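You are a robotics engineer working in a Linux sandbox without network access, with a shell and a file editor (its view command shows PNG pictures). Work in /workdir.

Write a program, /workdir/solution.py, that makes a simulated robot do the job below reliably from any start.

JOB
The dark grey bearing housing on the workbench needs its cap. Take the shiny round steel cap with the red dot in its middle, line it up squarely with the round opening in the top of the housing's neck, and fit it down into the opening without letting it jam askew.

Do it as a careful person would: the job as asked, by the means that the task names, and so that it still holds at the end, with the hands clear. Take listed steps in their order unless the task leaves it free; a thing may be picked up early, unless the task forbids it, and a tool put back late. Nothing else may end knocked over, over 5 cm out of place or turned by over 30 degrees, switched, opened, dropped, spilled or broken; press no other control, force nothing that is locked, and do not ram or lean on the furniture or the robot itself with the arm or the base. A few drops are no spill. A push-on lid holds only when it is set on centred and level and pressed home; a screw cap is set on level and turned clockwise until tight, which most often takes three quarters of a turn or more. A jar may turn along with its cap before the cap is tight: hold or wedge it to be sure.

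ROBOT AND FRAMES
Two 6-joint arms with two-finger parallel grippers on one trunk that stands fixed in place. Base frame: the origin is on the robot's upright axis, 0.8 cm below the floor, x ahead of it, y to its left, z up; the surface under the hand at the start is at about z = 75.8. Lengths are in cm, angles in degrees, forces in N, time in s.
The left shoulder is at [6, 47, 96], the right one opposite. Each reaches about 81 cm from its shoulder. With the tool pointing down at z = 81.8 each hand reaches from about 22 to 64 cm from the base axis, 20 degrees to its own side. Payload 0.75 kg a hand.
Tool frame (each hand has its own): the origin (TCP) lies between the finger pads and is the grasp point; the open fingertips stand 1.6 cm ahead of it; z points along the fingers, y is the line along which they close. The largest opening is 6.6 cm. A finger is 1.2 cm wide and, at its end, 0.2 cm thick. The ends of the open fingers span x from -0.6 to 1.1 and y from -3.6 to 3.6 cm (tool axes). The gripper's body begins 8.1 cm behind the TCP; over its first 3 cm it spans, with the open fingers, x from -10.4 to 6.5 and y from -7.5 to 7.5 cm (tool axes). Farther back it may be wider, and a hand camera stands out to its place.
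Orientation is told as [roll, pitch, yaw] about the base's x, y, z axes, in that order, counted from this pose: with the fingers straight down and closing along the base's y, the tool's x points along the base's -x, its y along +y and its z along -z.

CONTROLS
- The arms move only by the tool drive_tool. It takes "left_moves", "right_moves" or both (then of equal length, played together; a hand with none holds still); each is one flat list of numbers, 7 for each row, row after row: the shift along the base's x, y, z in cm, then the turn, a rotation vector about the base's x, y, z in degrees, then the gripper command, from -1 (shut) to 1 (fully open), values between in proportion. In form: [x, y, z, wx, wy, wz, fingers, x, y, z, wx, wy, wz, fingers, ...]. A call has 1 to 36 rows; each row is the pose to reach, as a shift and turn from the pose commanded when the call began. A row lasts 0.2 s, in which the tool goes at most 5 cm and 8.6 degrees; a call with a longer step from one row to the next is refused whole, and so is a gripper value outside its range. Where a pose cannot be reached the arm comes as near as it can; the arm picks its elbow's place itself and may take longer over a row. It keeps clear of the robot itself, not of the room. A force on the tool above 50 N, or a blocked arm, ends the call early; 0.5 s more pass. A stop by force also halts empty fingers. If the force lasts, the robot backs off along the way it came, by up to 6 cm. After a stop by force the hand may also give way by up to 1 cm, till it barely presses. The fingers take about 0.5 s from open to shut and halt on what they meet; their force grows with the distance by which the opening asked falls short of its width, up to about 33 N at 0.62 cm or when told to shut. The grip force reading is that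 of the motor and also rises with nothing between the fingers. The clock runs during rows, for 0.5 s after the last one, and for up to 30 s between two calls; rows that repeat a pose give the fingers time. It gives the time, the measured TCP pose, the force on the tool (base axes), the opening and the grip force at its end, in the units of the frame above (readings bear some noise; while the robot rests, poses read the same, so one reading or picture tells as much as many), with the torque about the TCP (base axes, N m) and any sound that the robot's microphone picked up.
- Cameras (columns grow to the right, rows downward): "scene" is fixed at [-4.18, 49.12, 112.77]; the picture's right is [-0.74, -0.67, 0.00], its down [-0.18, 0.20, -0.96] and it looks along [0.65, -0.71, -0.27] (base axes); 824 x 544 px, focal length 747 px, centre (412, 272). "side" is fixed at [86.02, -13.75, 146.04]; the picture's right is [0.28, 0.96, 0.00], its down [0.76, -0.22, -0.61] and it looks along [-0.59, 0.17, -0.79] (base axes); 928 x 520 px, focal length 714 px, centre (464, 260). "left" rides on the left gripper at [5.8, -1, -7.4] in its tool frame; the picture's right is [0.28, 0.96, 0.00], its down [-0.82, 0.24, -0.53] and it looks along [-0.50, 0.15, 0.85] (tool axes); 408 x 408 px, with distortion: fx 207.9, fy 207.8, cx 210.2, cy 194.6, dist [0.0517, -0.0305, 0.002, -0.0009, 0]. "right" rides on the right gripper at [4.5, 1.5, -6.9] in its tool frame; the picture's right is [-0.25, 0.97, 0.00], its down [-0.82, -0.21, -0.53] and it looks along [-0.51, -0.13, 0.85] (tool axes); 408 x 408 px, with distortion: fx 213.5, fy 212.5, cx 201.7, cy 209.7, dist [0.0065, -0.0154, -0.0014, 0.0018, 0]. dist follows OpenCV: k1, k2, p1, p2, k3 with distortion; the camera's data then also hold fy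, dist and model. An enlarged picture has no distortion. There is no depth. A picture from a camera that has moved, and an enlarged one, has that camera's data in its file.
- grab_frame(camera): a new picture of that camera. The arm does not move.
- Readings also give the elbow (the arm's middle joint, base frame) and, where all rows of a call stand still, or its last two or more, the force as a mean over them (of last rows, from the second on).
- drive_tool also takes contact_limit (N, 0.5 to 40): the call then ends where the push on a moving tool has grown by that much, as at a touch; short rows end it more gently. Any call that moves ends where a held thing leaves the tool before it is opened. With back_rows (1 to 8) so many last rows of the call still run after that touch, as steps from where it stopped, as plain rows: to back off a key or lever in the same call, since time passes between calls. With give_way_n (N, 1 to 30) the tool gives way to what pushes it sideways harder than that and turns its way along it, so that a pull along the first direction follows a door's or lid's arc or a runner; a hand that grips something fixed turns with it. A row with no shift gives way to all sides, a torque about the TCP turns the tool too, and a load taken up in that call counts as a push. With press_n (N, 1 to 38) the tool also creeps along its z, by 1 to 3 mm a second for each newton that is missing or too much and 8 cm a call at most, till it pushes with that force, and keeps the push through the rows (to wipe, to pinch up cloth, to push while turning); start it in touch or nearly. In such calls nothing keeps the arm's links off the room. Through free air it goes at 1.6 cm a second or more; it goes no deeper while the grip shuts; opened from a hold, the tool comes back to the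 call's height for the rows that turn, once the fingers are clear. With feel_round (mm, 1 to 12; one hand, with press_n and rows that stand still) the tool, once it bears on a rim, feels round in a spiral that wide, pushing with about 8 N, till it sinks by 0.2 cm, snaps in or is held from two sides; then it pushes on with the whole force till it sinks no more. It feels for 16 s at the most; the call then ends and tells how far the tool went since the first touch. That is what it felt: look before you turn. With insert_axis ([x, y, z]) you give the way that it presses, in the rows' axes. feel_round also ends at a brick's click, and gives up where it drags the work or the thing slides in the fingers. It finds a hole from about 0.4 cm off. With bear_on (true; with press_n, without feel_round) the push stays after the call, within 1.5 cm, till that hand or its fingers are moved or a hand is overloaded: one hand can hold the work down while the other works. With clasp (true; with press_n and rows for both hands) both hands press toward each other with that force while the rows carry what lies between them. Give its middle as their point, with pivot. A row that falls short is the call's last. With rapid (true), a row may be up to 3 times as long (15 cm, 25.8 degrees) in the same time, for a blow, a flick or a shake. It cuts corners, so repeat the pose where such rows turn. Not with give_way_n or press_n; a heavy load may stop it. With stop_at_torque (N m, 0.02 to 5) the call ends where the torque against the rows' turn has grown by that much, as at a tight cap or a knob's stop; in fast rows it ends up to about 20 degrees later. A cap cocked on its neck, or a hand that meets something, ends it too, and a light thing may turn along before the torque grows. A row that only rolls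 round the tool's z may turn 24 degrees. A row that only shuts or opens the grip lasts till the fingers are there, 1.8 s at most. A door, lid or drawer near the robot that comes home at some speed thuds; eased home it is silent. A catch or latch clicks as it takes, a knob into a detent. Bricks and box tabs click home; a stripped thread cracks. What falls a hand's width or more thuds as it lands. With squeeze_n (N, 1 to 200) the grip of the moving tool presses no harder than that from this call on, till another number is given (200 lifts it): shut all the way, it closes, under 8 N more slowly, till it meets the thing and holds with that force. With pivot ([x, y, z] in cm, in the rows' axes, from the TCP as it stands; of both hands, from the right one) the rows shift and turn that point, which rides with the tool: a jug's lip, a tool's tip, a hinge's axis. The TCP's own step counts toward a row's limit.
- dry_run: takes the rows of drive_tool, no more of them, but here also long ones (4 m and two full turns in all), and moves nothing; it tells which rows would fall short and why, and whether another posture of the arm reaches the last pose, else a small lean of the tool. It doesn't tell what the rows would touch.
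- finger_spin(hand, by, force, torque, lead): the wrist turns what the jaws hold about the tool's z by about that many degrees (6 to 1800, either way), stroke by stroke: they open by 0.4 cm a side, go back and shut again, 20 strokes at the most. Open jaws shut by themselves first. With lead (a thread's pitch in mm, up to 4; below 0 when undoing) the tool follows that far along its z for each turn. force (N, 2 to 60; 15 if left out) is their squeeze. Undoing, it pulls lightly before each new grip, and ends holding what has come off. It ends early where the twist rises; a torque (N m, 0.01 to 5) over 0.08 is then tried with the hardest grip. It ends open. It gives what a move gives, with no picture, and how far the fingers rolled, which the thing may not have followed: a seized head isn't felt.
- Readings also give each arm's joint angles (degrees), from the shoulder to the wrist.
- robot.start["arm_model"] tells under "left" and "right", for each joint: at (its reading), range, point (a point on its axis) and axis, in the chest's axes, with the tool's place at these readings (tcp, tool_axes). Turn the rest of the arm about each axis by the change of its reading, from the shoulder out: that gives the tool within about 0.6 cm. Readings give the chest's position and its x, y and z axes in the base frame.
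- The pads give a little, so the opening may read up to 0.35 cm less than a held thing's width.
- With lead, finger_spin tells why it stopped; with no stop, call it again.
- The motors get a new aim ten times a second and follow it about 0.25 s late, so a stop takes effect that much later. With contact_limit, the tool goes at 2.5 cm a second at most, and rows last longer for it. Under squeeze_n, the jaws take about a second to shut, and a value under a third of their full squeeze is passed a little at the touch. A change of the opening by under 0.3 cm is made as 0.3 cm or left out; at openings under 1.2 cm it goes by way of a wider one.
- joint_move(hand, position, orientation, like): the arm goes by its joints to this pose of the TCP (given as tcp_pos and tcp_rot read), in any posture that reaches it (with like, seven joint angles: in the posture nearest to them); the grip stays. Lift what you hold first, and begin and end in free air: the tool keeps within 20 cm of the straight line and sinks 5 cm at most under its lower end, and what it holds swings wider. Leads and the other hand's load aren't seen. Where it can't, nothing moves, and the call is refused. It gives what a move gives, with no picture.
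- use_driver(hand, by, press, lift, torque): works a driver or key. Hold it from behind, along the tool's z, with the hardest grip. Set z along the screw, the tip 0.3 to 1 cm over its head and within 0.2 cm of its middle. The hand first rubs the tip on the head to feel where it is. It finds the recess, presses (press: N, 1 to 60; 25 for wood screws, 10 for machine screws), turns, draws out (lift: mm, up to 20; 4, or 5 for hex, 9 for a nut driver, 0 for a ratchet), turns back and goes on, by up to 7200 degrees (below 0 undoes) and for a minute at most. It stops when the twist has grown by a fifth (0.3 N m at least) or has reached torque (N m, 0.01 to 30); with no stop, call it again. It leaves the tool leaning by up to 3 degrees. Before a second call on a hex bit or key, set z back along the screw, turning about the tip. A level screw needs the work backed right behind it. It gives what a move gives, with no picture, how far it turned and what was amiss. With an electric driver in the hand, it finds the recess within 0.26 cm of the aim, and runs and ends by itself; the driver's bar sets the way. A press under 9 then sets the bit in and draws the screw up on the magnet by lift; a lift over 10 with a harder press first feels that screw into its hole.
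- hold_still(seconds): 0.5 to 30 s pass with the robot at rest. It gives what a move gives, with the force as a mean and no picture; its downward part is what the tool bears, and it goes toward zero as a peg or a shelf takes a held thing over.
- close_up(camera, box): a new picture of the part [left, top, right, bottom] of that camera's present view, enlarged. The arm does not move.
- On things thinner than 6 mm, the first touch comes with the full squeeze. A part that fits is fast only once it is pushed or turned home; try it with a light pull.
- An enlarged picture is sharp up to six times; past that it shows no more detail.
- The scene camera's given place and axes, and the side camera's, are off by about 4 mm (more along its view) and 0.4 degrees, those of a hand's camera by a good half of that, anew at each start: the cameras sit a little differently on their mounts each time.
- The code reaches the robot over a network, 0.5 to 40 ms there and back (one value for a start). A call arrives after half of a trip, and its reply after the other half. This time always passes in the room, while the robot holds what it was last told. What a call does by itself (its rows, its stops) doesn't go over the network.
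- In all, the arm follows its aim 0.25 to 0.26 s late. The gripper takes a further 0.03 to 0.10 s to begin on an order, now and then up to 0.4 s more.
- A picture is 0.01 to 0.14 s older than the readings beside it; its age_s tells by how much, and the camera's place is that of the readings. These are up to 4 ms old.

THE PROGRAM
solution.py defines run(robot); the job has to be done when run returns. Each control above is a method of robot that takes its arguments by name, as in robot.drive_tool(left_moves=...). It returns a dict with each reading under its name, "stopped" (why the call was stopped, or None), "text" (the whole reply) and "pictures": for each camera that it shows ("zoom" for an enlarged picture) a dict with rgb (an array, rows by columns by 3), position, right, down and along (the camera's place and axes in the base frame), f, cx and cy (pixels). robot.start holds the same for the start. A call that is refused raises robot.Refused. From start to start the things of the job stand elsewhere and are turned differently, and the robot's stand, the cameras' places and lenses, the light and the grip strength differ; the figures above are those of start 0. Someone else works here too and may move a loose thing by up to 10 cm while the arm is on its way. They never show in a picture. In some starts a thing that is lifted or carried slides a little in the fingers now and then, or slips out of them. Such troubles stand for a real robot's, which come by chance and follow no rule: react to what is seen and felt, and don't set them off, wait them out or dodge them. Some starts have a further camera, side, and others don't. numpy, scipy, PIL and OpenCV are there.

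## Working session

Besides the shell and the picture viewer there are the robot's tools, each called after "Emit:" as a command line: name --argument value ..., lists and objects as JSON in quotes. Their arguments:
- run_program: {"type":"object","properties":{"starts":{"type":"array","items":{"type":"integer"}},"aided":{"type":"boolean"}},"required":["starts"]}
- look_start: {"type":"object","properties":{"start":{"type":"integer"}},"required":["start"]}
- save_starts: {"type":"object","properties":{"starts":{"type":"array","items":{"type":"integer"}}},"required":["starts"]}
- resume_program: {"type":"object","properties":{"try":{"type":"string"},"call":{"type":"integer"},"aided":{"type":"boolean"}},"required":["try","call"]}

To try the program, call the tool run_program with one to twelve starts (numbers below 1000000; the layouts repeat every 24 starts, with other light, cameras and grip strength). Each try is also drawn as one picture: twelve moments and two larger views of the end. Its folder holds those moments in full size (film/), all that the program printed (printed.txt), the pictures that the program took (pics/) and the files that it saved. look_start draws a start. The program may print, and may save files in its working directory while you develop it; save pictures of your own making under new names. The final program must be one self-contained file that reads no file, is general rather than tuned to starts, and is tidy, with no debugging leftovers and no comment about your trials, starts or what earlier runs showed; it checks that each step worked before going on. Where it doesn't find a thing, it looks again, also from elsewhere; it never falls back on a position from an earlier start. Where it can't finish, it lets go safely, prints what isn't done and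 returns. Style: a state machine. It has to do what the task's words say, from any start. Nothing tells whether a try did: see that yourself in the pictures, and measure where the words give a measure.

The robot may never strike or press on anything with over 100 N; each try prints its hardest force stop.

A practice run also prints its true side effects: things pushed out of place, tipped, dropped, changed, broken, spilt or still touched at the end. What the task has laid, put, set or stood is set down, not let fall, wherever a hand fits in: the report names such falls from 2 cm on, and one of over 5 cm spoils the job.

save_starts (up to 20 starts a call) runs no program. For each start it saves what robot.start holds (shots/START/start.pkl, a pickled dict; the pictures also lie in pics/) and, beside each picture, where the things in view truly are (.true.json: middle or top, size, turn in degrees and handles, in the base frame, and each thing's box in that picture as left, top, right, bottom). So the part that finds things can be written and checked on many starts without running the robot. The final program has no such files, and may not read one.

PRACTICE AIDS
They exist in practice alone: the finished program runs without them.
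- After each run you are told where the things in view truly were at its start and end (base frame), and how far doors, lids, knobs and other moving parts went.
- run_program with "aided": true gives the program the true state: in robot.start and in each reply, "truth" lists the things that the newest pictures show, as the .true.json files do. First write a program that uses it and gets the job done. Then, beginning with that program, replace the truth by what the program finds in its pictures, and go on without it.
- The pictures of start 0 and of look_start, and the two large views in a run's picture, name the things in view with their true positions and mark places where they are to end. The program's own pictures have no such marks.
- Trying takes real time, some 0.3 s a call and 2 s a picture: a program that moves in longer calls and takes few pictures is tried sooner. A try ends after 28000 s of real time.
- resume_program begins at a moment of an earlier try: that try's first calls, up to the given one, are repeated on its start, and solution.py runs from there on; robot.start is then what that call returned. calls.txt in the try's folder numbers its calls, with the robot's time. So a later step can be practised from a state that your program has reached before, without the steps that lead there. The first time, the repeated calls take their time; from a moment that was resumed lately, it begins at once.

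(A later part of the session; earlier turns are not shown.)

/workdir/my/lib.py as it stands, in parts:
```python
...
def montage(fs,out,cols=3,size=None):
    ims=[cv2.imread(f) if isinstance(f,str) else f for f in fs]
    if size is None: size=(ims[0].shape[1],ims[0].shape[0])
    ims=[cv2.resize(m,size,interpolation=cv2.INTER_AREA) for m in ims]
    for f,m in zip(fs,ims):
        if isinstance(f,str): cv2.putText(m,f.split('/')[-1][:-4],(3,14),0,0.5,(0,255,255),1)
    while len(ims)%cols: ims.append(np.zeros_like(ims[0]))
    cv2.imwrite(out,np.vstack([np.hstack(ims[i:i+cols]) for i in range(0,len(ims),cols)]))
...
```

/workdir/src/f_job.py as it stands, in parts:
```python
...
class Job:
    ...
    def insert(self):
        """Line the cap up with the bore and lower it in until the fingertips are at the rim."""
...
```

```bash
cd /workdir; cat src/f_job.py; cat my/build.py my/debug_tail.py
```

```text
# ---------------------------------------------------------------- planning

GRIP_DEPTH = 0.55       # fingertips below the cap's top: its lower half stays free to enter the bore
APPROACH_WIDTH = 6.0
EASY_LEAN = 18          # beyond this lean of the tool, the other hand first brings the cap nearer
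LEANS = np.arange(0, 46, 3)
SPARE_REACH = 2.5


class BenchMap:
    """How far each spot near a point of the bench is from anything that isn't bare wood."""

    def __init__(self, view, hidden, cap):
        self.sheet = sheet = Sheet(cap.top - CAP.height * UP, UP, 36.0, 0.25)
        pixels = view.project(sheet.points)
        seen = view.shows(pixels) & (view.depth(sheet.points) > 1) & ~hidden(sheet.points)
        warmth = cv2.GaussianBlur(sample(view.warmth(), pixels), (0, 0), 1.0)
        light = sample(view.smooth(1.0), pixels).mean(-1)
        off_cap = flat_distance(sheet.points, cap.top)
        round_cap = seen & (off_cap > 3.5) & (off_cap < 9.0)
        wood, lit = np.median(warmth[round_cap]), np.median(light[round_cap])
        steel = np.median(sample(view.warmth(), view.project(cap.top + spokes_round(cap.axis, 24)[None])))
        bare = (warmth > min(steel + 0.3 * (wood - steel), wood - 0.05)) & (warmth < wood + 0.16)
        bare &= np.abs(light - lit) < 0.55
        bare |= view.behind([cap_body(cap, 0.5)])(sheet.points)
        taken = ndimage.binary_opening(seen & ~bare, np.ones((3, 3)))
        self.to_things = ndimage.distance_transform_edt(~taken) * sheet.cell
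        self.surely_free = ndimage.distance_transform_edt(seen & ~taken) * sheet.cell
        trace("map", wood, steel, image=np.hstack([sample(view.rgb, pixels), sample(view.rgb, pixels) * (seen & ~taken)[..., None]]))

    def room_at(self, points):
        cells = (points - self.sheet.points[0, 0]) @ np.array(across(UP)).T / self.sheet.cell
        return sample(np.float32(self.to_things), cells[None]).min()


def cap_body(cap, margin):
    rim = (CAP.radius + margin) * spokes_round(cap.axis, 24)
    return np.concatenate([cap.top + rim + margin * cap.axis, cap.top + rim - CAP.height * cap.axis])


def hand_outline(width):
    """Points on the outside of the gripper and its camera, from between the fingertips, in tool axes."""
    levels = ((0.15, (-0.5, 0.5), 0.2), (-1.5, (-1.0, 0.9), 0.9), (-3.0, (-1.6, 1.2), 1.6), (-6.0, (-2.5, 3.0), 2.8))
    fingers = [(x, side * (width / 2 + y), z) for z, xs, thick in levels
               for x in xs for y in (0, thick) for side in (-1, 1)]
    body = [(x, y, -9.7) for x in np.linspace(-10.7, 6.2, 8) for y in np.linspace(-7.5, 7.5, 7)]
    return np.array(fingers + body + [(5.5, y, -8.0) for y in (-2.5, 0.0, 2.5)])


def least_lean(arm, tip):
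    """The smallest lean at which the arm reaches the point with ease, or infinity."""
    return next((lean for lean in LEANS if arm.spare_reach(tip, arm.facing(tip, lean)) >= SPARE_REACH), np.inf)


def choose_grasp(arm, cap, housing, lean_at_least, bench=None):
    """Lean and twist of a grasp that is in reach and clear of the housing and other things, or None."""
    outline = hand_outline(APPROACH_WIDTH)
    tip = cap.top - GRIP_DEPTH * cap.axis
    options = []
    for lean, twist in itertools.product(LEANS[LEANS >= lean_at_least], range(-90, 91, 15)):
        rotation = turn(swing(UP, cap.axis)) @ arm.facing(tip, lean, twist)
        points = tip + outline @ rotation.T
        spare = arm.spare_reach(tip, rotation)
        clear = HOUSING.clearance(housing, points)
        lowest_of_body = points[outline[:, 2] < -5, 2].min() - (housing.top[2] - HOUSING.height)
        if spare < 1.0 or clear < -0.2 or lowest_of_body < 1.5:
            continue
        room = bench.room_at(points[outline[:, 2] > -2]) if bench else np.inf
        cost = lean + 0.12 * abs(twist) + 10 * max(0, SPARE_REACH - spare)
        options.append((cost + 40 * max(0, 1.2 - clear) + 8 * max(0, 0.8 - room), lean, twist))
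    return min(options)[1:] if options else None


# ---------------------------------------------------------------- the job

class Job:
    """The state machine. Each state does a step, checks it and returns the next state."""

    MOST_STEPS = 60

    def __init__(self, robot):
        self.link = Link(robot)
        self.arms = [Arm(self.link, side) for side in ("left", "right")]
        self.fixed = [Camera(self.link, name) for name in ("side", "scene") if name in robot.start["pictures"]]
        self.arm = self.arms[0]     # the arm at work
        self.cap = None             # last seen poses, base frame
        self.housing = None
        self.held = None            # the cap's pose from the fingertips, in tool axes, while it is held
        self.relay = False          # whether the arm at work only brings the cap to the other one
        self.spot = None            # where the cap's top will be when it is set down
        self.problem = "the cap is not in the housing"

    def run(self):
        state = self.survey
        for _ in range(self.MOST_STEPS):
            print(f"{self.link.readings['time']:6.1f} s  {state.__name__}")
            trace("STATE", state.__name__)
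            try:
                state = state()
            except (Blocked, self.link.robot.Refused) as reason:
                print("interrupted:", reason)
                trace("INTERRUPTED", reason)
                state = self.recover
            if state is None:
                break
        self.withdraw()
        print(f"NOT DONE: {self.problem}." if self.problem else "Done: the cap lies level at the bottom of the bore.")

    # ---- states

    def survey(self):
        """Find the housing and the cap."""
        self.housing = self.find(HOUSING)
        if self.housing is None:
            return self.give_up("the housing was not found")
        self.cap = self.find(CAP)
        if self.cap is None:
            return self.give_up("the cap was not found")
        return self.plan

    def plan(self):
        """Choose the hand that takes the cap, and whether it can take it all the way."""
        at_bore = [least_lean(arm, self.housing.top + 2 * UP) for arm in self.arms]
        at_cap = [least_lean(arm, self.cap.top) for arm in self.arms]
        both = np.maximum(at_bore, at_cap)
        fitter = int(np.argmin([flat_distance(arm.chain.shoulder, self.housing.top) for arm in self.arms]))
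        trace("plan", at_bore, at_cap)
        if not np.isfinite([min(at_bore), min(at_cap)]).all():
            return self.give_up("the cap or the housing is out of reach")
        self.relay = both.min() > max(EASY_LEAN, at_bore[fitter] + 9)
        self.arm = self.arms[1 - fitter if self.relay else int(np.argmin(both))]
        self.park(self.other_arm())
        return self.choose_spot if self.relay else self.approach

    def choose_spot(self):
        """Look for bare bench that both hands reach."""
        arm, other = self.arm, self.other_arm()
        viewpoint = np.array([self.housing.top[0] - 6, (self.cap.top[1] + self.housing.top[1]) / 2, self.housing.top[2] + 14])
        viewpoint += 6 * unit((arm.chain.shoulder - viewpoint) * [1, 1, 0])
        self.travel(arm, viewpoint, arm.facing(viewpoint, 0))
        cap = arm.camera.measure(CAP, self.cap, doubt=4.0)
        if cap is None:
            cap = self.cap
        elif self.lies_flat(cap):
            cap = arm.level_by(cap)
        view = arm.camera.picture()
        bench = BenchMap(view, view.behind(arm.camera.in_front(view)), cap)
        spots = bench.sheet.points + CAP.height * UP
        stretch = np.maximum(flat_distance(spots, other.chain.shoulder), flat_distance(spots, arm.chain.shoulder) - 1)
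        cost = np.maximum(stretch, arm.chain.stretch - 5) + 2 * np.maximum(0, 7 - bench.surely_free)
        cost += 0.1 * flat_distance(spots, self.cap.top) + 2 * np.maximum(0, 15 - flat_distance(spots, self.housing.top))
        cost[bench.surely_free < 3.5] = np.inf
        self.spot = spots[np.unravel_index(np.argmin(cost), cost.shape)]
        trace("spot", self.spot, cost.min())
        if not np.isfinite(cost.min()):
            return self.give_up("no free place was found to pass the cap to the other hand")
        return self.approach

    def approach(self):
        """Bring the open fingers down round the cap's upper half, looking on the way."""
        arm = self.arm
        lean = max(least_lean(arm, self.cap.top), least_lean(arm, self.spot if self.relay else self.housing.top + 2 * UP))
        lean = min(lean, LEANS[-1])
        arm.grip = 2 * APPROACH_WIDTH / WIDEST - 1
        self.travel(arm, np.append(self.cap.top[:2], self.safe_height()), arm.facing(self.cap.top, lean))
        self.housing = self.recheck(HOUSING, self.housing) or self.find(HOUSING, roam=False) or self.housing
        if not self.see_loose_cap(2.5):
            return self.look_for_cap
        view = arm.camera.picture()
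        arm.fingers.calibrate(view, *arm.camera.tool_pose(view), arm.width)
        bench = BenchMap(view, view.behind(arm.camera.in_front(view)), self.cap) if self.lies_flat(self.cap) else None
        goal = self.spot if self.relay else self.housing.top + 2 * UP
        grasp = choose_grasp(arm, self.cap, self.housing, min(least_lean(arm, goal), LEANS[-1]), bench)
        trace("grasp", arm.side, grasp, arm.fingers.tip, arm.fingers.support)
        if grasp is None:
            return self.give_up("the cap lies where the fingers cannot take it")

        def pose_at(height):
            rotation = turn(swing(UP, self.cap.axis)) @ arm.facing(self.cap.top, *grasp)
            return self.cap.top + height * self.cap.axis, rotation

        for height in (3.0, 0.6):
            arm.move(*pose_at(height), pace=1.2)
            if not self.see_loose_cap(1.2):
                return self.look_for_cap
        arm.settle(*pose_at(0.5), sideways=0.3, vertical=0.4, tilt=2.0, tries=4)
        for _ in range(4):
            arm.settle(*pose_at(-GRIP_DEPTH), sideways=0.14, vertical=0.08, tilt=1.5, tries=8)
            if not self.see_loose_cap(0.8):
                return self.look_for_cap
            tip, rotation = pose_at(-GRIP_DEPTH)
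            miss = arm.tip - tip
            trace("miss", miss @ rotation, miss[2])
            if abs(miss @ self.cap.axis) < 0.12 and np.linalg.norm(miss) < 0.25:
                break
        return self.grasp

    def grasp(self):
        """Shut the fingers, lift a little and see how the cap sits in them."""
        arm = self.arm
        self.held = self.cap.moved(arm.rotation.T, arm.tip, np.zeros(3))
        if not self.relay:
            self.spot = self.cap.top if self.lies_flat(self.cap) else self.spot
        arm.open_to(0.0)
        trace("shut", arm.width)
        if self.fingers_full():
            arm.move(arm.tip + 1.8 * UP, arm.rotation, pace=0.8)
        if not self.see_held_cap():
            return self.look_for_cap
        return self.carry if self.hold_is_fit() and not self.relay else self.set_down

    def set_down(self):
        """Put the cap on the bench, for the other hand or for a better grip."""
        arm = self.arm
        if flat_distance(arm.tip, self.spot) > 2.0:
            way = np.linspace(arm.tip, self.spot, 20)
            low = flat_distance(way, self.housing.top).min() > 13.0 and arm.tip[2] < self.housing.top[2]
            tip, rotation = self.pose_to_hold(Pose(self.spot + 3.0 * UP, UP))
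            height = tip[2] if low else self.safe_height()
            arm.rise_to(height)
            arm.move(np.append(tip[:2], height), rotation)
        arm.move(*self.pose_to_hold(Pose(self.spot + 1.2 * UP, UP)), pace=1.2)
        if not self.see_held_cap():
            return self.look_for_cap
        for height in np.arange(0.5, -1.3, -0.35):
            tip, rotation = self.pose_to_hold(Pose(self.spot + height * UP, UP))
            arm.settle(tip, rotation, sideways=0.5, vertical=0.1, tilt=2.0, tries=1)
            if arm.tip[2] - tip[2] > 0.45:
                break
        self.cap = self.held.moved(arm.rotation, np.zeros(3), arm.tip)
        self.let_go()
        return self.plan if self.see_loose_cap(2.5) else self.look_for_cap

    def carry(self):
        """Take the cap over the bore, until the hand's camera shows both."""
        arm = self.arm
        self.housing = self.recheck(HOUSING, self.housing) or self.find(HOUSING, roam=False) or self.housing
        tip, rotation = self.pose_to_hold(Pose(self.housing.top + (CAP.height + 3.0) * UP, UP))
        if arm.spare_reach(tip, rotation) < 0.9:
            return self.set_down
        self.travel(arm, tip, rotation)
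        if not self.see_held_cap():
            return self.look_for_cap
        if self.see_cap_and_bore(doubt=2.5):
            self.housing = arm.level_by(self.housing)
            return self.insert
        return self.look_for_housing

    def insert(self):
        """Line the cap up with the bore and lower it in until the fingertips are at the rim."""
        arm = self.arm
        stalls, last_gap = 0, np.inf
        for _ in range(25):
            if not self.see_cap_and_bore(doubt=0.8) or not self.hold_is_fit():
                return self.recover
            off_axis, gap = self.housing.polar(self.cap.top - CAP.height * self.cap.axis)
            tilt = degrees_between(self.cap.axis, self.housing.axis)
            deepest = self.grip_depth() - CAP.height + 0.05
            trace("INS", "off", off_axis, "gap", gap, "tilt", tilt, "deepest", deepest, self.held)
            entered = gap < -0.15 and off_axis < 0.2
            stalls = stalls + 1 if gap < 0.1 and abs(last_gap - gap) < 0.05 else 0
            last_gap = gap
            if entered and tilt < 4.0 and (gap < deepest + 0.15 or stalls >= 2):
                return self.release
            if stalls >= 3:
                height, bounds, stalls = 0.6, (0.15, 0.2, 1.5, 6), 0
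            elif entered:
                height, bounds = deepest, (0.2, 0.08, 2.0, 2)
            elif gap > 1.5:
                arm.move(*self.pose_in_bore(0.9), pace=0.8)
                continue
            elif off_axis > 0.35 or tilt > 3.5:
                height, bounds = 0.6, (0.15, 0.2, 1.2, 6)
            elif off_axis > 0.08 or gap > 0.45:
                height, bounds = 0.2, (0.06, 0.15, 1.5, 12)
            else:
                height, bounds = -0.3, (0.08, 0.1, 2.0, 2)
            arm.settle(*self.pose_in_bore(height), *bounds)
        return self.recover

    def release(self):
        """Open the fingers, so that the cap slides on down the bore."""
        self.let_go()
        return self.inspect

    def inspect(self):
        """Look down the bore."""
        arm = self.arm
        rotation = arm.facing(self.housing.top, min(least_lean(arm, self.housing.top) + 12, LEANS[-1]))
        eye = rotation @ (arm.camera.mount_place - arm.fingers.tip)
        self.travel(arm, self.housing.top - 0.8 * eye * [1, 1, 0] + 3.0 * UP, rotation)
        self.housing = arm.camera.measure(HOUSING, self.housing) or self.housing
        housing = self.housing
        view = arm.camera.close_up(housing.top, 3.0)
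        fingers = view.behind(arm.camera.in_front(view))

        def hidden(points):
            return fingers(points) | HOUSING.blocks(housing, points, view.eye)

        seat = CAP.height - HOUSING.BORE_DEPTH
        fits = [CAP.fit(view, Pose(housing.top + h * housing.axis, housing.axis), hidden, 0.2) for h in np.arange(seat, 1.3, 0.4)]
        cap = max(fits, key=lambda pose: pose.support)
        trace("BORE", cap, housing.polar(cap.top), degrees_between(cap.axis, housing.axis), view=view, items=[(CAP, cap)], hidden=hidden)
        self.problem = None
        return None

    def look_for_cap(self):
        """The cap is not where it was, or has left the fingers."""
        self.let_go()
        self.link.wait(1.0)
        return self.survey

    def look_for_housing(self):
        """The housing is not under the held cap."""
        housing = self.find(HOUSING)
        if housing is None:
            return self.give_up("the housing was not found again")
        self.housing = housing
        return self.carry

    def recover(self):
        """Back away upward and take stock."""
        self.arm.move(self.arm.tip + 2.0 * UP, self.arm.rotation, pace=1.0)
        if self.held is None or not self.see_held_cap():
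            return self.look_for_cap
        return self.carry if self.hold_is_fit() and not self.relay else self.set_down

    def give_up(self, problem):
        self.problem = problem

    def withdraw(self):
        """Set down what is still held and take both hands clear."""
        for step in (self.set_down if self.held else None, self.let_go, lambda: self.park(self.arm)):
            try:
                if step:
                    step()
            except (Blocked, self.link.robot.Refused) as reason:
                print("interrupted:", reason)

    # ---- moving

    def other_arm(self):
        return self.arms[1 - self.arms.index(self.arm)]

    def safe_height(self):
        return (self.housing.top[2] if self.housing else BENCH_ABOUT + HOUSING.height + 1.0) + 3.5

    def travel(self, arm, tip, rotation):
        arm.rise_to(self.safe_height())
        arm.move(tip, rotation)

    def park(self, arm):
        tip = arm.chain.shoulder * [1, 0.62, 1] + [24.0, 0.0, 4.0]
        if np.linalg.norm(arm.tip - tip) > 3.0:
            self.travel(arm, tip, arm.facing(tip, 0))

    def let_go(self):
        if self.held is not None:
            self.held = None
            self.arm.open_to(2 * CAP.radius + 1.0)
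        self.arm.rise_to(self.safe_height())

    def pose_to_hold(self, cap):
        """Fingertip position and tool rotation that give the held cap this pose."""
        rotation = self.arm.facing(cap.top, 0)
        rotation = turn(swing(rotation @ self.held.axis, cap.axis)) @ rotation
        return cap.top - rotation @ self.held.top, rotation

    def pose_in_bore(self, height):
        """The same, for the cap's underside at this height over the rim, on the bore's axis."""
        return self.pose_to_hold(Pose(self.housing.top + (height + CAP.height) * self.housing.axis, self.housing.axis))

    # ---- seeing

    def recheck(self, part, pose):
        return next(filter(None, (camera.measure(part, pose) for camera in self.fixed)), None)

    def search(self, camera, part):
        """Look over the bench with one camera and examine the likeliest places."""
        bench = self.housing.top[2] - HOUSING.height if self.housing else BENCH_ABOUT
        view = camera.picture()
        sheet = Sheet(np.array([45.0, 0.0, bench + part.height]), UP, 42.0, 0.25)
        places = sheet.peaks(part.likeness(view, sheet, view.behind(camera.in_front(view))), 3)
        return next(filter(None, (camera.measure(part, Pose(top, UP)) for _, top in places)), None)

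    def viewpoints(self, roam):
        """The cameras as they stand, then the free hands' cameras from other places."""
        yield from self.fixed
        yield self.arm.camera
        yield self.other_arm().camera
        if not roam:
            return
        for arm in self.arms:
            self.park(arm)
        yield from self.fixed
        for arm in self.arms:
            if arm is self.arm and self.held is not None:
                continue
            for x, y in ((24.0, 8.0), (38.0, 6.0), (44.0, 22.0)):
                tip = np.array([x, y * np.sign(arm.chain.shoulder[1]), self.safe_height() + 10.0])
                self.travel(arm, tip, arm.facing(tip, 0))
                yield arm.camera
            self.park(arm)

    def find(self, part, roam=True):
        return next(filter(None, (self.search(camera, part) for camera in self.viewpoints(roam))), None)

    def lies_flat(self, cap):
        radius, height = self.housing.polar(cap.top)
        return degrees_between(cap.axis, UP) < 9.0 and radius > 8.5 and height < -4.0

    def see_loose_cap(self, doubt):
        """Measure the cap from the hand at work; False if it is no longer about where it was."""
        cap = self.arm.camera.measure(CAP, self.cap, doubt)
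        if cap is not None:
            self.cap = self.arm.level_by(cap) if self.lies_flat(cap) else cap
        return cap is not None

    def fingers_full(self):
        return 1.6 * CAP.radius < self.arm.width < 2.2 * CAP.radius

    def see_held_cap(self, view=None):
        """Measure how the cap sits in the fingers; False if they don't hold it."""
        arm = self.arm
        if not self.fingers_full():
            return False
        view = view or arm.camera.close_up(arm.tip + arm.rotation @ self.held.top, 3.5)
        position, rotation = arm.camera.tool_pose(view)
        tip = position + rotation @ arm.fingers.tip
        hidden = view.behind(arm.camera.in_front(view))
        cap = CAP.locate(view, self.held.moved(rotation, np.zeros(3), tip), hidden, 0.8)
        trace("held", cap, cap.moved(rotation.T, tip, np.zeros(3)), arm.width, view=view, items=[(CAP, cap)], hidden=hidden)
        if cap.support < CAP.least_support:
            return False
        self.cap, self.held = cap, cap.moved(rotation.T, tip, np.zeros(3))
        return True

    def see_cap_and_bore(self, doubt):
        """Measure the held cap and the housing in one picture."""
        camera = self.arm.camera
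        view = camera.close_up(self.housing.top, HOUSING.radius + doubt)
        if view is None or not self.see_held_cap(view):
            return False
        hidden = view.behind(camera.in_front(view) + [cap_body(self.cap, 0.08)])
        housing = HOUSING.locate(view, self.housing, hidden, doubt)
        trace("bore", housing, view=view, items=[(HOUSING, housing)], hidden=hidden)
        if housing.support < HOUSING.least_support:
            return False
        self.housing = housing
        return True

    def grip_depth(self):
        """How far below the held cap's top the lowest corner of a fingertip is."""
        corners = np.array([(x, y * CAP.radius, z) for x, z in ((-0.45, 0.0), (0.5, 0.1)) for y in (-1, 1)])
        return -self.held.polar(corners)[1].min()

    def hold_is_fit(self):
        """Whether enough of the cap stands out of the fingers to guide it in the bore."""
        return self.grip_depth() < CAP.height - 0.28 and self.held.polar(np.zeros(3))[0] < 0.9


def run(robot):
    Job(robot).run()
import glob,sys,re
s=''.join(open(f).read() for f in sorted(glob.glob('/workdir/src/[a-z]_*.py')))
if 'final' in sys.argv: s=re.sub(r'(?m)^ *trace\(.*\n','',s)
else:
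    s+=open('/workdir/my/debug_tail.py').read()
    for x in sys.argv[1:]: s+=open('/workdir/my/'+x).read()
compile(s,'solution.py','exec'); open('/workdir/solution.py','w').write(s); print(len(s.splitlines()),'lines')


# ---- development only
import os, pickle, time
np.set_printoptions(precision=2, suppress=True, linewidth=200)
_log = open("log.txt", "w"); _n = [0]; _link = []
os.makedirs("dbg", exist_ok=True)
_li = Link.__init__
def _init(self, robot):
    _li(self, robot); _link.append(self)
Link.__init__ = _init
def _fmt(a):
    if isinstance(a, Pose): return "P(%s %s s%.2f)" % (a.top, np.array2string(a.axis, precision=3), a.support)
    if isinstance(a, (float, np.floating)): return "%.2f" % a
    if isinstance(a, (tuple, list)): return "(" + " ".join(_fmt(x) for x in a) + ")"
    return str(a)
def trace(*a, view=None, items=(), hidden=nothing_hidden, image=None):
    tag = ""
    if view is not None:
        image = (255 * (view.rgb / 255) ** .7).astype(np.uint8)
        for part, pose in items:
            P = part.edges(pose, view.eye)[0]
            px = np.round(view.project(P[~hidden(P)])); px = px[view.shows(px)].astype(int)
            image[px[:, 1], px[:, 0]] = (0, 255, 0)
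    if image is not None:
        _n[0] += 1; tag = "#%d" % _n[0]
        cv2.imwrite("d%03d.jpg" % _n[0], np.uint8(image)[..., ::-1])
    r = _link[0].readings
    print("%.1f" % r["time"], *[_fmt(x) for x in a], tag, file=_log, flush=True)
```

```bash
cd /workdir; ls runs/012_start0 | head -80 | tr '\n' ' '; echo; cat runs/012_start0/printed.txt; grep -v nudge runs/012_start0/log.txt | cut -c1-210
```

```text
calls.txt d001.jpg d002.jpg d003.jpg d004.jpg d005.jpg d006.jpg d007.jpg d008.jpg d009.jpg d010.jpg d011.jpg d012.jpg d013.jpg d014.jpg d015.jpg d016.jpg d017.jpg d018.jpg d019.jpg d020.jpg d021.jpg d022.jpg d023.jpg d024.jpg d025.jpg d026.jpg d027.jpg d028.jpg d029.jpg d030.jpg d031.jpg d032.jpg d033.jpg d034.jpg d035.jpg d036.jpg d037.jpg d038.jpg d039.jpg d040.jpg d041.jpg d042.jpg d043.jpg d044.jpg d045.jpg d046.jpg dbg film film.png log.txt pics printed.txt solution.py 
   0.0 s  survey
   0.0 s  plan
   5.0 s  choose_spot
   9.3 s  approach
  18.7 s  grasp
  22.3 s  set_down
  35.6 s  plan
  40.2 s  approach
  51.0 s  grasp
  54.6 s  carry
  60.1 s  insert
  91.8 s  release
  95.5 s  inspect
Done: the cap lies level at the bottom of the bore.
0.0 STATE survey 
0.0 measure side housing P([51.61 10.14 83.48] [0.002 0.001 1.   ] s0.79) #1
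0.0 measure side cap P([55.69 -8.84 77.44] [-0.001  0.002  1.   ] s0.90) #2
0.0 STATE plan 
0.0 plan (6 inf) (inf 15) 
5.0 move left [30.   29.14 99.99] [ 0.04 -0.27  0.52] [-1.12  0.33  0.15] 
5.0 STATE choose_spot 
9.3 move right [41.77 -3.97 97.48] [-0.72 -0.81 -0.13] [ 0.55  0.97 -0.07] 
9.3 measure right cap P([55.22 -8.77 76.7 ] [0.01 0.02 1.  ] s0.73) #3
9.3 map 0.11 -0.00 #4
9.3 spot [36.44  0.66 76.76] 57.73 
9.3 STATE approach 
12.7 move right [55.69 -8.84 86.98] [-0.23 -0.19 -1.17] [-0.85  0.59  0.53] 
12.7 measure side housing P([51.61 10.13 83.49] [0.002 0.001 1.   ] s0.78) #5
12.7 measure right cap P([55.45 -8.87 76.75] [-0.004  0.009  1.   ] s0.77) #6
12.7 map 0.11 0.01 #7
12.7 grasp right (15 -15) [0.31 0.29 1.76] 0.88 
15.8 move right [55.42 -8.77 79.76] [-0.02 -0.03  0.28] [ 0.05 -0.5   0.24] 
15.8 measure right cap P([55.54 -8.84 76.72] [-0.006  0.004  1.   ] s0.89) #8
17.6 move right [55.51 -8.82 77.32] [-0.11  0.07 -0.03] [ 0.33 -0.04  0.15] 
17.6 measure right cap P([55.51 -8.82 76.74] [-0.002 -0.001  1.   ] s0.90) #9
18.7 measure right cap P([55.51 -8.88 76.68] [ 0.    -0.001  1.   ] s0.90) #10
18.7 miss [-0.01  0.07 -0.11] 0.10 
18.7 STATE grasp 
20.7 shut 3.83 
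22.3 move right [55.49 -8.8  77.9 ] [-0.16 -0.11 -0.3 ] [-0.17  0.36 -0.1 ] 
22.3 held P([55.37 -8.85 78.21] [0.007 0.001 1.   ] s0.90) P([-0.22 -0.01 -0.57] [-0.271 -0.002 -0.963] s0.90) 3.83 #11
22.3 STATE set_down 
23.7 move right [55.33 -8.9  79.15] [-0.01 -0.02 -0.25] [-0.21  0.23  0.08] 
27.0 move right [36.4   0.62 79.15] [0.09 0.38 0.72] [0.48 0.34 0.22] 
28.5 move right [36.4   0.62 77.35] [ 0.07 -0.09  0.  ] [ 0.29 -0.34  0.34] 
28.5 held P([36.45  0.52 78.  ] [-0.006 -0.004  1.   ] s0.90) P([-0.15 -0.01 -0.59] [-0.271 -0.    -0.963] s0.90) 3.83 #12
35.6 move right [36.4   0.61 86.99] [ 0.13 -0.11 -0.24] [-0.16 -0.25 -0.28] 
35.6 measure right cap P([36.29  0.8  76.78] [0.009 0.005 1.   ] s0.81) #13
35.6 STATE plan 
35.6 plan (6 inf) (0 0) 
40.2 move right [ 30.   -29.14  99.99] [ 0.59 -0.01  1.1 ] [ 0.35 -1.27 -0.34] 
40.2 STATE approach 
44.4 move left [36.4   0.85 86.99] [-0.56  0.7  -1.24] [ 1.59  1.04 -0.47] 
44.4 measure side housing P([51.6  10.13 83.48] [0.002 0.001 1.   ] s0.79) #14
44.4 measure left cap P([37.4   1.12 76.64] [-0.072 -0.049  0.996] s0.82) #15
44.4 map 0.04 -0.04 #16
44.4 grasp left (6 0) [ 0.09 -0.05  1.68] 0.91 
47.5 move left [36.62  0.59 79.59] [ 0.1  -0.3   0.08] [-0.7  -0.44 -0.37] 
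47.5 measure left cap P([36.64  0.47 76.73] [0.003 0.004 1.   ] s0.88) #17
49.2 move left [36.65  0.49 77.33] [-0.25  0.16 -0.37] [0.27 0.47 0.11] 
49.2 measure left cap P([36.58  0.51 76.64] [0.002 0.001 1.   ] s0.89) #18
51.0 measure left cap P([36.51  0.46 76.68] [ 0. -0.  1.] s0.88) #19
51.0 miss [-0.08  0.17  0.  ] 0.00 
51.0 STATE grasp 
53.0 shut 3.83 
54.6 move left [36.63  0.59 77.84] [-0.12  0.3  -0.35] [0.52 0.31 0.4 ] 
54.6 held P([36.55  0.86 78.14] [ 0.007 -0.006  1.   ] s0.87) P([-0.11  0.01 -0.63] [-0.119 -0.001 -0.993] s0.87) 3.83 #20
54.6 STATE carry 
54.6 measure side housing P([51.6  10.13 83.48] [0.002 0.001 1.   ] s0.79) #21
57.4 move left [36.51  0.89 86.98] [ 0.1  -0.03  0.11] [0.22 0.02 0.01] 
60.1 move left [51.57 10.15 87.05] [-0.01 -0.13  0.  ] [ 0.01 -0.53  0.3 ] 
60.1 held P([51.6  10.01 87.7 ] [-0.007  0.003  1.   ] s0.83) P([-0.11  0.01 -0.62] [-0.12   0.002 -0.993] s0.83) 3.83 #22
60.1 held P([51.61 10.01 87.68] [-0.01   0.006  1.   ] s0.77) P([-0.11  0.02 -0.61] [-0.116  0.003 -0.993] s0.77) 3.83 #23
60.1 bore P([51.62  9.85 82.76] [-0.005 -0.012  1.   ] s0.52) #24
60.1 STATE insert 
60.1 held P([51.59 10.   87.68] [-0.003  0.017  1.   ] s0.79) P([-0.11  0.01 -0.62] [-0.117  0.004 -0.993] s0.79) 3.83 #25
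60.1 bore P([51.59  9.78 82.75] [-0.     0.001  1.   ] s0.69) #26
60.1 INS off 0.19 gap 3.73 tilt 0.93 deepest -0.36 P([-0.11  0.01 -0.62] [-0.117  0.004 -0.993] s0.79) 
63.6 move left [51.56  9.79 84.22] [ 0.06  0.17 -0.21] [ 0.09 -0.01  0.14] 
63.6 held P([51.64  9.96 84.67] [ 0.001 -0.006  1.   ] s0.78) P([-0.09  0.01 -0.65] [-0.122  0.    -0.993] s0.78) 3.83 #27
63.6 bore P([51.53  9.8  82.69] [ 0.003 -0.004  1.   ] s0.68) #28
63.6 INS off 0.20 gap 0.78 tilt 0.18 deepest -0.34 P([-0.09  0.01 -0.65] [-0.122  0.    -0.993] s0.78) 
70.2 held P([51.5   9.82 84.06] [ 0.007 -0.011  1.   ] s0.79) P([-0.09  0.01 -0.64] [-0.123  0.003 -0.992] s0.79) 3.83 #29
70.2 bore P([51.57  9.79 82.78] [-0.    -0.001  1.   ] s0.69) #30
70.2 INS off 0.08 gap 0.08 tilt 0.68 deepest -0.33 P([-0.09  0.01 -0.64] [-0.123  0.003 -0.992] s0.79) 
73.9 held P([51.62  9.83 84.18] [ 0.002 -0.01   1.   ] s0.79) P([-0.09  0.01 -0.64] [-0.122  0.003 -0.993] s0.79) 3.83 #31
73.9 bore P([51.59  9.8  82.79] [-0.001 -0.001  1.   ] s0.67) #32
73.9 INS off 0.06 gap 0.19 tilt 0.54 deepest -0.33 P([-0.09  0.01 -0.64] [-0.122  0.003 -0.993] s0.79) 
76.1 held P([51.67  9.75 83.85] [-0.063  0.034  0.997] s0.80) P([-0.06  0.01 -0.65] [-0.053 -0.004 -0.999] s0.80) 3.83 #33
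76.1 bore P([51.61  9.75 82.78] [-0.002  0.002  1.   ] s0.68) #34
76.1 INS off 0.14 gap -0.13 tilt 4.00 deepest -0.36 P([-0.06  0.01 -0.65] [-0.053 -0.004 -0.999] s0.80) 
79.7 held P([51.47  9.84 84.48] [-0.004  0.014  1.   ] s0.79) P([-0.05  0.01 -0.65] [-0.044 -0.002 -0.999] s0.79) 3.83 #35
79.7 bore P([51.59  9.84 82.74] [ 0.003 -0.003  1.   ] s0.67) #36
79.7 INS off 0.11 gap 0.54 tilt 1.04 deepest -0.37 P([-0.05  0.01 -0.65] [-0.044 -0.002 -0.999] s0.79) 
86.5 held P([51.67  9.82 84.01] [0.009 0.001 1.   ] s0.77) P([-0.05  0.01 -0.66] [-0.044 -0.001 -0.999] s0.77) 3.83 #37
86.5 bore P([51.58  9.85 82.65] [ 0.003 -0.002  1.   ] s0.65) #38
86.5 INS off 0.08 gap 0.17 tilt 0.39 deepest -0.37 P([-0.05  0.01 -0.66] [-0.044 -0.001 -0.999] s0.77) 
86.5 held P([51.64  9.88 83.91] [0.011 0.002 1.   ] s0.76) P([-0.06  0.01 -0.64] [-0.043  0.001 -0.999] s0.76) 3.83 #39
86.5 bore P([51.61  9.84 82.75] [-0.001  0.     1.   ] s0.67) #40
86.5 INS off 0.03 gap -0.04 tilt 0.65 deepest -0.38 P([-0.06  0.01 -0.64] [-0.043  0.001 -0.999] s0.76) 
89.4 held P([51.58  9.92 83.78] [ 0.013 -0.002  1.   ] s0.82) P([-0.06  0.01 -0.64] [-0.044 -0.001 -0.999] s0.82) 3.83 #41
89.4 bore P([51.61  9.84 82.78] [-0.002  0.001  1.   ] s0.70) #42
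89.4 INS off 0.10 gap -0.20 tilt 0.87 deepest -0.38 P([-0.06  0.01 -0.64] [-0.044 -0.001 -0.999] s0.82) 
91.8 held P([51.65  9.78 83.63] [0.003 0.    1.   ] s0.77) P([-0.06  0.01 -0.64] [-0.045 -0.001 -0.999] s0.77) 3.83 #43
91.8 bore P([51.6   9.84 82.76] [-0.002  0.001  1.   ] s0.68) #44
91.8 INS off 0.08 gap -0.33 tilt 0.28 deepest -0.38 P([-0.06  0.01 -0.64] [-0.045 -0.001 -0.999] s0.77) 
91.8 STATE release 
95.5 move left [51.61  9.82 86.26] [-0.25  0.03 -0.24] [ 0.08  0.58 -0.21] 
95.5 STATE inspect 
97.6 move left [57.09  6.23 85.76] [0.07 0.   0.56] [-0.36 -0.4  -0.12] 
97.6 measure left housing P([51.75 10.01 82.76] [-0.015  0.002  1.   ] s0.51) #45
97.6 BORE P([51.79 10.03 78.38] [-0.006 -0.007  1.   ] s0.85) (0.03 -4.38) 0.76 #46
103.4 move left [30.   29.14 99.99] [ 0.73 -0.51  1.89] [-0.96 -0.95  0.15] 
```

```bash
cd /workdir; cat my/lib.py | head -40; grep -v -E "nudge|move |held|bore" runs/012_start10/log.txt | cut -c1-170; python3 -c "
import sys; sys.path.insert(0,'my')
from lib import *
d='runs/012_start0/'
montage([d+'d%03d.jpg'%i for i in (4,7,16,24,44,46)],'my/a.jpg',3,500)"
```

```text
import json,cv2,numpy as np,glob,pickle
def load(p):
    c=json.load(open(p.replace('.png','.json')))
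    for k in ['position','right','down','along','dist']:
        if k in c: c[k]=np.array(c[k],float)
    c['rgb']=cv2.imread(p)[:,:,::-1].copy()
    return c
def proj(c,P):
    P=np.atleast_2d(P)-c['position']
    z=P@c['along']; x=P@c['right']/z; y=P@c['down']/z
    if 'dist' in c:
        k1,k2,p1,p2,k3=c['dist']; r2=x*x+y*y; g=1+k1*r2+k2*r2**2+k3*r2**3
        x,y=x*g+2*p1*x*y+p2*(r2+2*x*x), y*g+p1*(r2+2*y*y)+2*p2*x*y
    return np.c_[c['cx']+c['f']*x,c['cy']+c.get('fy',c['f'])*y]
def circ(c,r,n=200):
    a=np.linspace(0,2*np.pi,n); return np.array(c)+r*np.c_[np.cos(a),np.sin(a),0*a]
def ray(c,u,v):
    d=c['along']+c['right']*(u-c['cx'])/c['f']+c['down']*(v-c['cy'])/c.get('fy',c['f'])
    return d
def montage(fs,out,cols=3,size=None):
    ims=[cv2.imread(f) if isinstance(f,str) else f for f in fs]
    if size is None: size=(ims[0].shape[1],ims[0].shape[0])
    ims=[cv2.resize(m,size,interpolation=cv2.INTER_AREA) for m in ims]
    for f,m in zip(fs,ims):
        if isinstance(f,str): cv2.putText(m,f.split('/')[-1][:-4],(3,14),0,0.5,(0,255,255),1)
    while len(ims)%cols: ims.append(np.zeros_like(ims[0]))
    cv2.imwrite(out,np.vstack([np.hstack(ims[i:i+cols]) for i in range(0,len(ims),cols)]))
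def plot(series,size=(700,170),line=True):
    W,H=size; m=np.full((H,W,3),255,np.uint8)
    xs=np.concatenate([s[0] for s in series]); ys=np.concatenate([s[1] for s in series])
    x0,x1,y0,y1=xs.min(),xs.max()+1e-9,ys.min(),ys.max()+1e-9
    f=lambda x,y:np.c_[(np.asarray(x)-x0)/(x1-x0)*(W-50)+45,H-15-(np.asarray(y)-y0)/(y1-y0)*(H-22)].astype(np.int32)
    cv2.polylines(m,[f([x0,x1],[0,0]),f([0,0],[y0,y1])],False,(200,200,200))
    for s,c in zip(series,[(200,80,0),(0,0,230),(0,150,0),(150,0,150)]):
        p=f(*s)
        if line: cv2.polylines(m,[p],False,c,1,cv2.LINE_AA)
        for q in p: cv2.circle(m,tuple(int(v) for v in q),1,c,-1)
    for t,p in [(y1,(0,12)),(y0,(0,H-16)),(x0,(45,H-2)),(x1,(W-45,H-2))]: cv2.putText(m,'%.2f'%t,p,0,.4,(0,0,0))
    return m
0.0 STATE survey 
0.0 measure side housing P([41.33 22.31 82.59] [-0.001  0.001  1.   ] s0.82) #1
0.0 measure side cap P([44.49  3.23 76.47] [-0.004  0.001  1.   ] s0.91) #2
0.0 STATE plan 
0.0 plan (0 inf) (3 18) 
5.2 STATE approach 
10.0 measure side housing P([41.33 22.31 82.59] [-0.001  0.001  1.   ] s0.82) #3
10.0 measure left cap P([44.38  3.84 76.57] [ 0.016 -0.04   0.999] s0.85) #4
10.0 map 0.07 -0.01 #5
10.0 grasp left (3 15) [ 0.27 -0.28  1.55] 0.85 
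13.2 measure left cap P([44.65  3.48 76.56] [-0.005 -0.004  1.   ] s0.89) #6
15.0 measure left cap P([44.61  3.45 76.57] [-0.  0.  1.] s0.89) #7
16.1 measure left cap P([44.61  3.49 76.51] [-0.003 -0.     1.   ] s0.90) #8
16.1 miss [-0.09 -0.06 -0.03] 0.04 
16.1 STATE grasp 
18.1 shut 3.82 
19.6 STATE carry 
19.6 measure side housing P([41.33 22.31 82.59] [-0.002  0.     1.   ] s0.82) #10
25.5 STATE insert 
25.5 INS off 0.43 gap 3.95 tilt 1.48 deepest -0.41 P([ 0.05  0.01 -0.6 ] [-0.066 -0.003 -0.998] s0.86) 
29.1 INS off 0.12 gap 0.76 tilt 0.13 deepest -0.40 P([ 0.07  0.01 -0.62] [-0.069 -0.003 -0.998] s0.84) 
32.2 INS off 0.03 gap 0.26 tilt 0.64 deepest -0.40 P([ 0.07  0.01 -0.62] [-0.07  -0.003 -0.998] s0.84) 
34.5 INS off 0.18 gap -0.04 tilt 1.44 deepest -0.40 P([ 0.06  0.01 -0.62] [-0.068 -0.004 -0.998] s0.85) 
44.0 INS off 0.09 gap 0.25 tilt 1.83 deepest -0.40 P([ 0.06  0.01 -0.62] [-0.066 -0.003 -0.998] s0.84) 
47.0 INS off 0.09 gap -0.03 tilt 1.13 deepest -0.40 P([ 0.07  0.01 -0.62] [-0.071 -0.002 -0.997] s0.80) 
50.6 INS off 0.06 gap 0.32 tilt 0.77 deepest -0.40 P([ 0.07  0.01 -0.62] [-0.069 -0.005 -0.998] s0.84) 
52.8 INS off 0.01 gap -0.34 tilt 1.70 deepest -0.42 P([ 0.05  0.01 -0.59] [-0.066 -0.003 -0.998] s0.80) 
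52.8 STATE release 
57.2 STATE inspect 
58.8 measure left housing P([41.28 22.55 82.45] [-0.01   0.004  1.   ] s0.52) #30
58.8 BORE P([41.22 22.56 78.07] [-0.001 -0.009  1.   ] s0.86) (0.11 -4.38) 0.90 #31Traceback (most recent call last):
  File "<string>", line 5, in <module>
    montage([d+'d%03d.jpg'%i for i in (4,7,16,24,44,46)],'my/a.jpg',3,500)
    ~~~~~~~^^^^^^^^^^^^^^^^^^^^^^^^^^^^^^^^^^^^^^^^^^^^^^^^^^^^^^^^^^^^^^^
  File "/workdir/my/lib.py", line 23, in montage
    ims=[cv2.resize(m,size,interpolation=cv2.INTER_AREA) for m in ims]
         ~~~~~~~~~~^^^^^^^^^^^^^^^^^^^^^^^^^^^^^^^^^^^^^
cv2.error: OpenCV(4.12.0) :-1: error: (-5:Bad argument) in function 'resize'
> Overload resolution failed:
>  - Can't parse 'dsize'. Input argument doesn't provide sequence protocol
>  - Can't parse 'dsize'. Input argument doesn't provide sequence protocol
```

View /workdir/my/a.jpg

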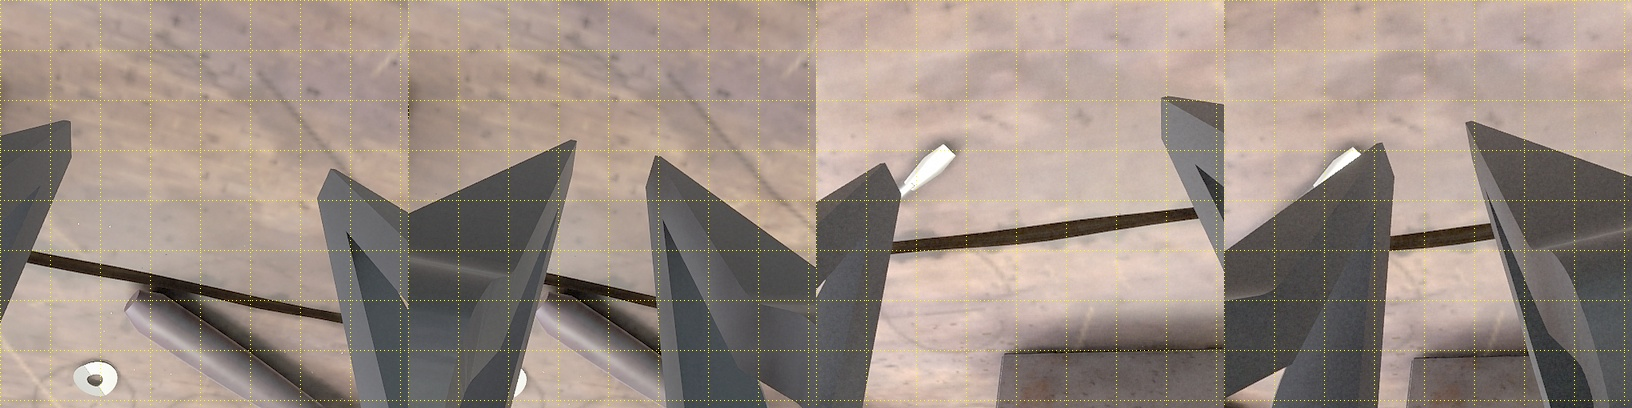

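```bash
cd /workdir; cat > my/m.py <<'E'
import sys,glob; sys.path.insert(0,'/workdir/my')
from lib import *
d=sorted(glob.glob('/workdir/runs/*_start'+sys.argv[1]))[-1]+'/' if '_' not in sys.argv[1] else '/workdir/runs/'+sys.argv[1]+'/'
n=[int(x) for x in sys.argv[2:]]
montage([d+'d%03d.jpg'%i for i in n],'/workdir/my/a.jpg',min(3,len(n)) if len(n)!=4 else 2,(440,440))
E
python3 my/m.py 0 4 7 16 24 44 46
```

```text
(no output)
```

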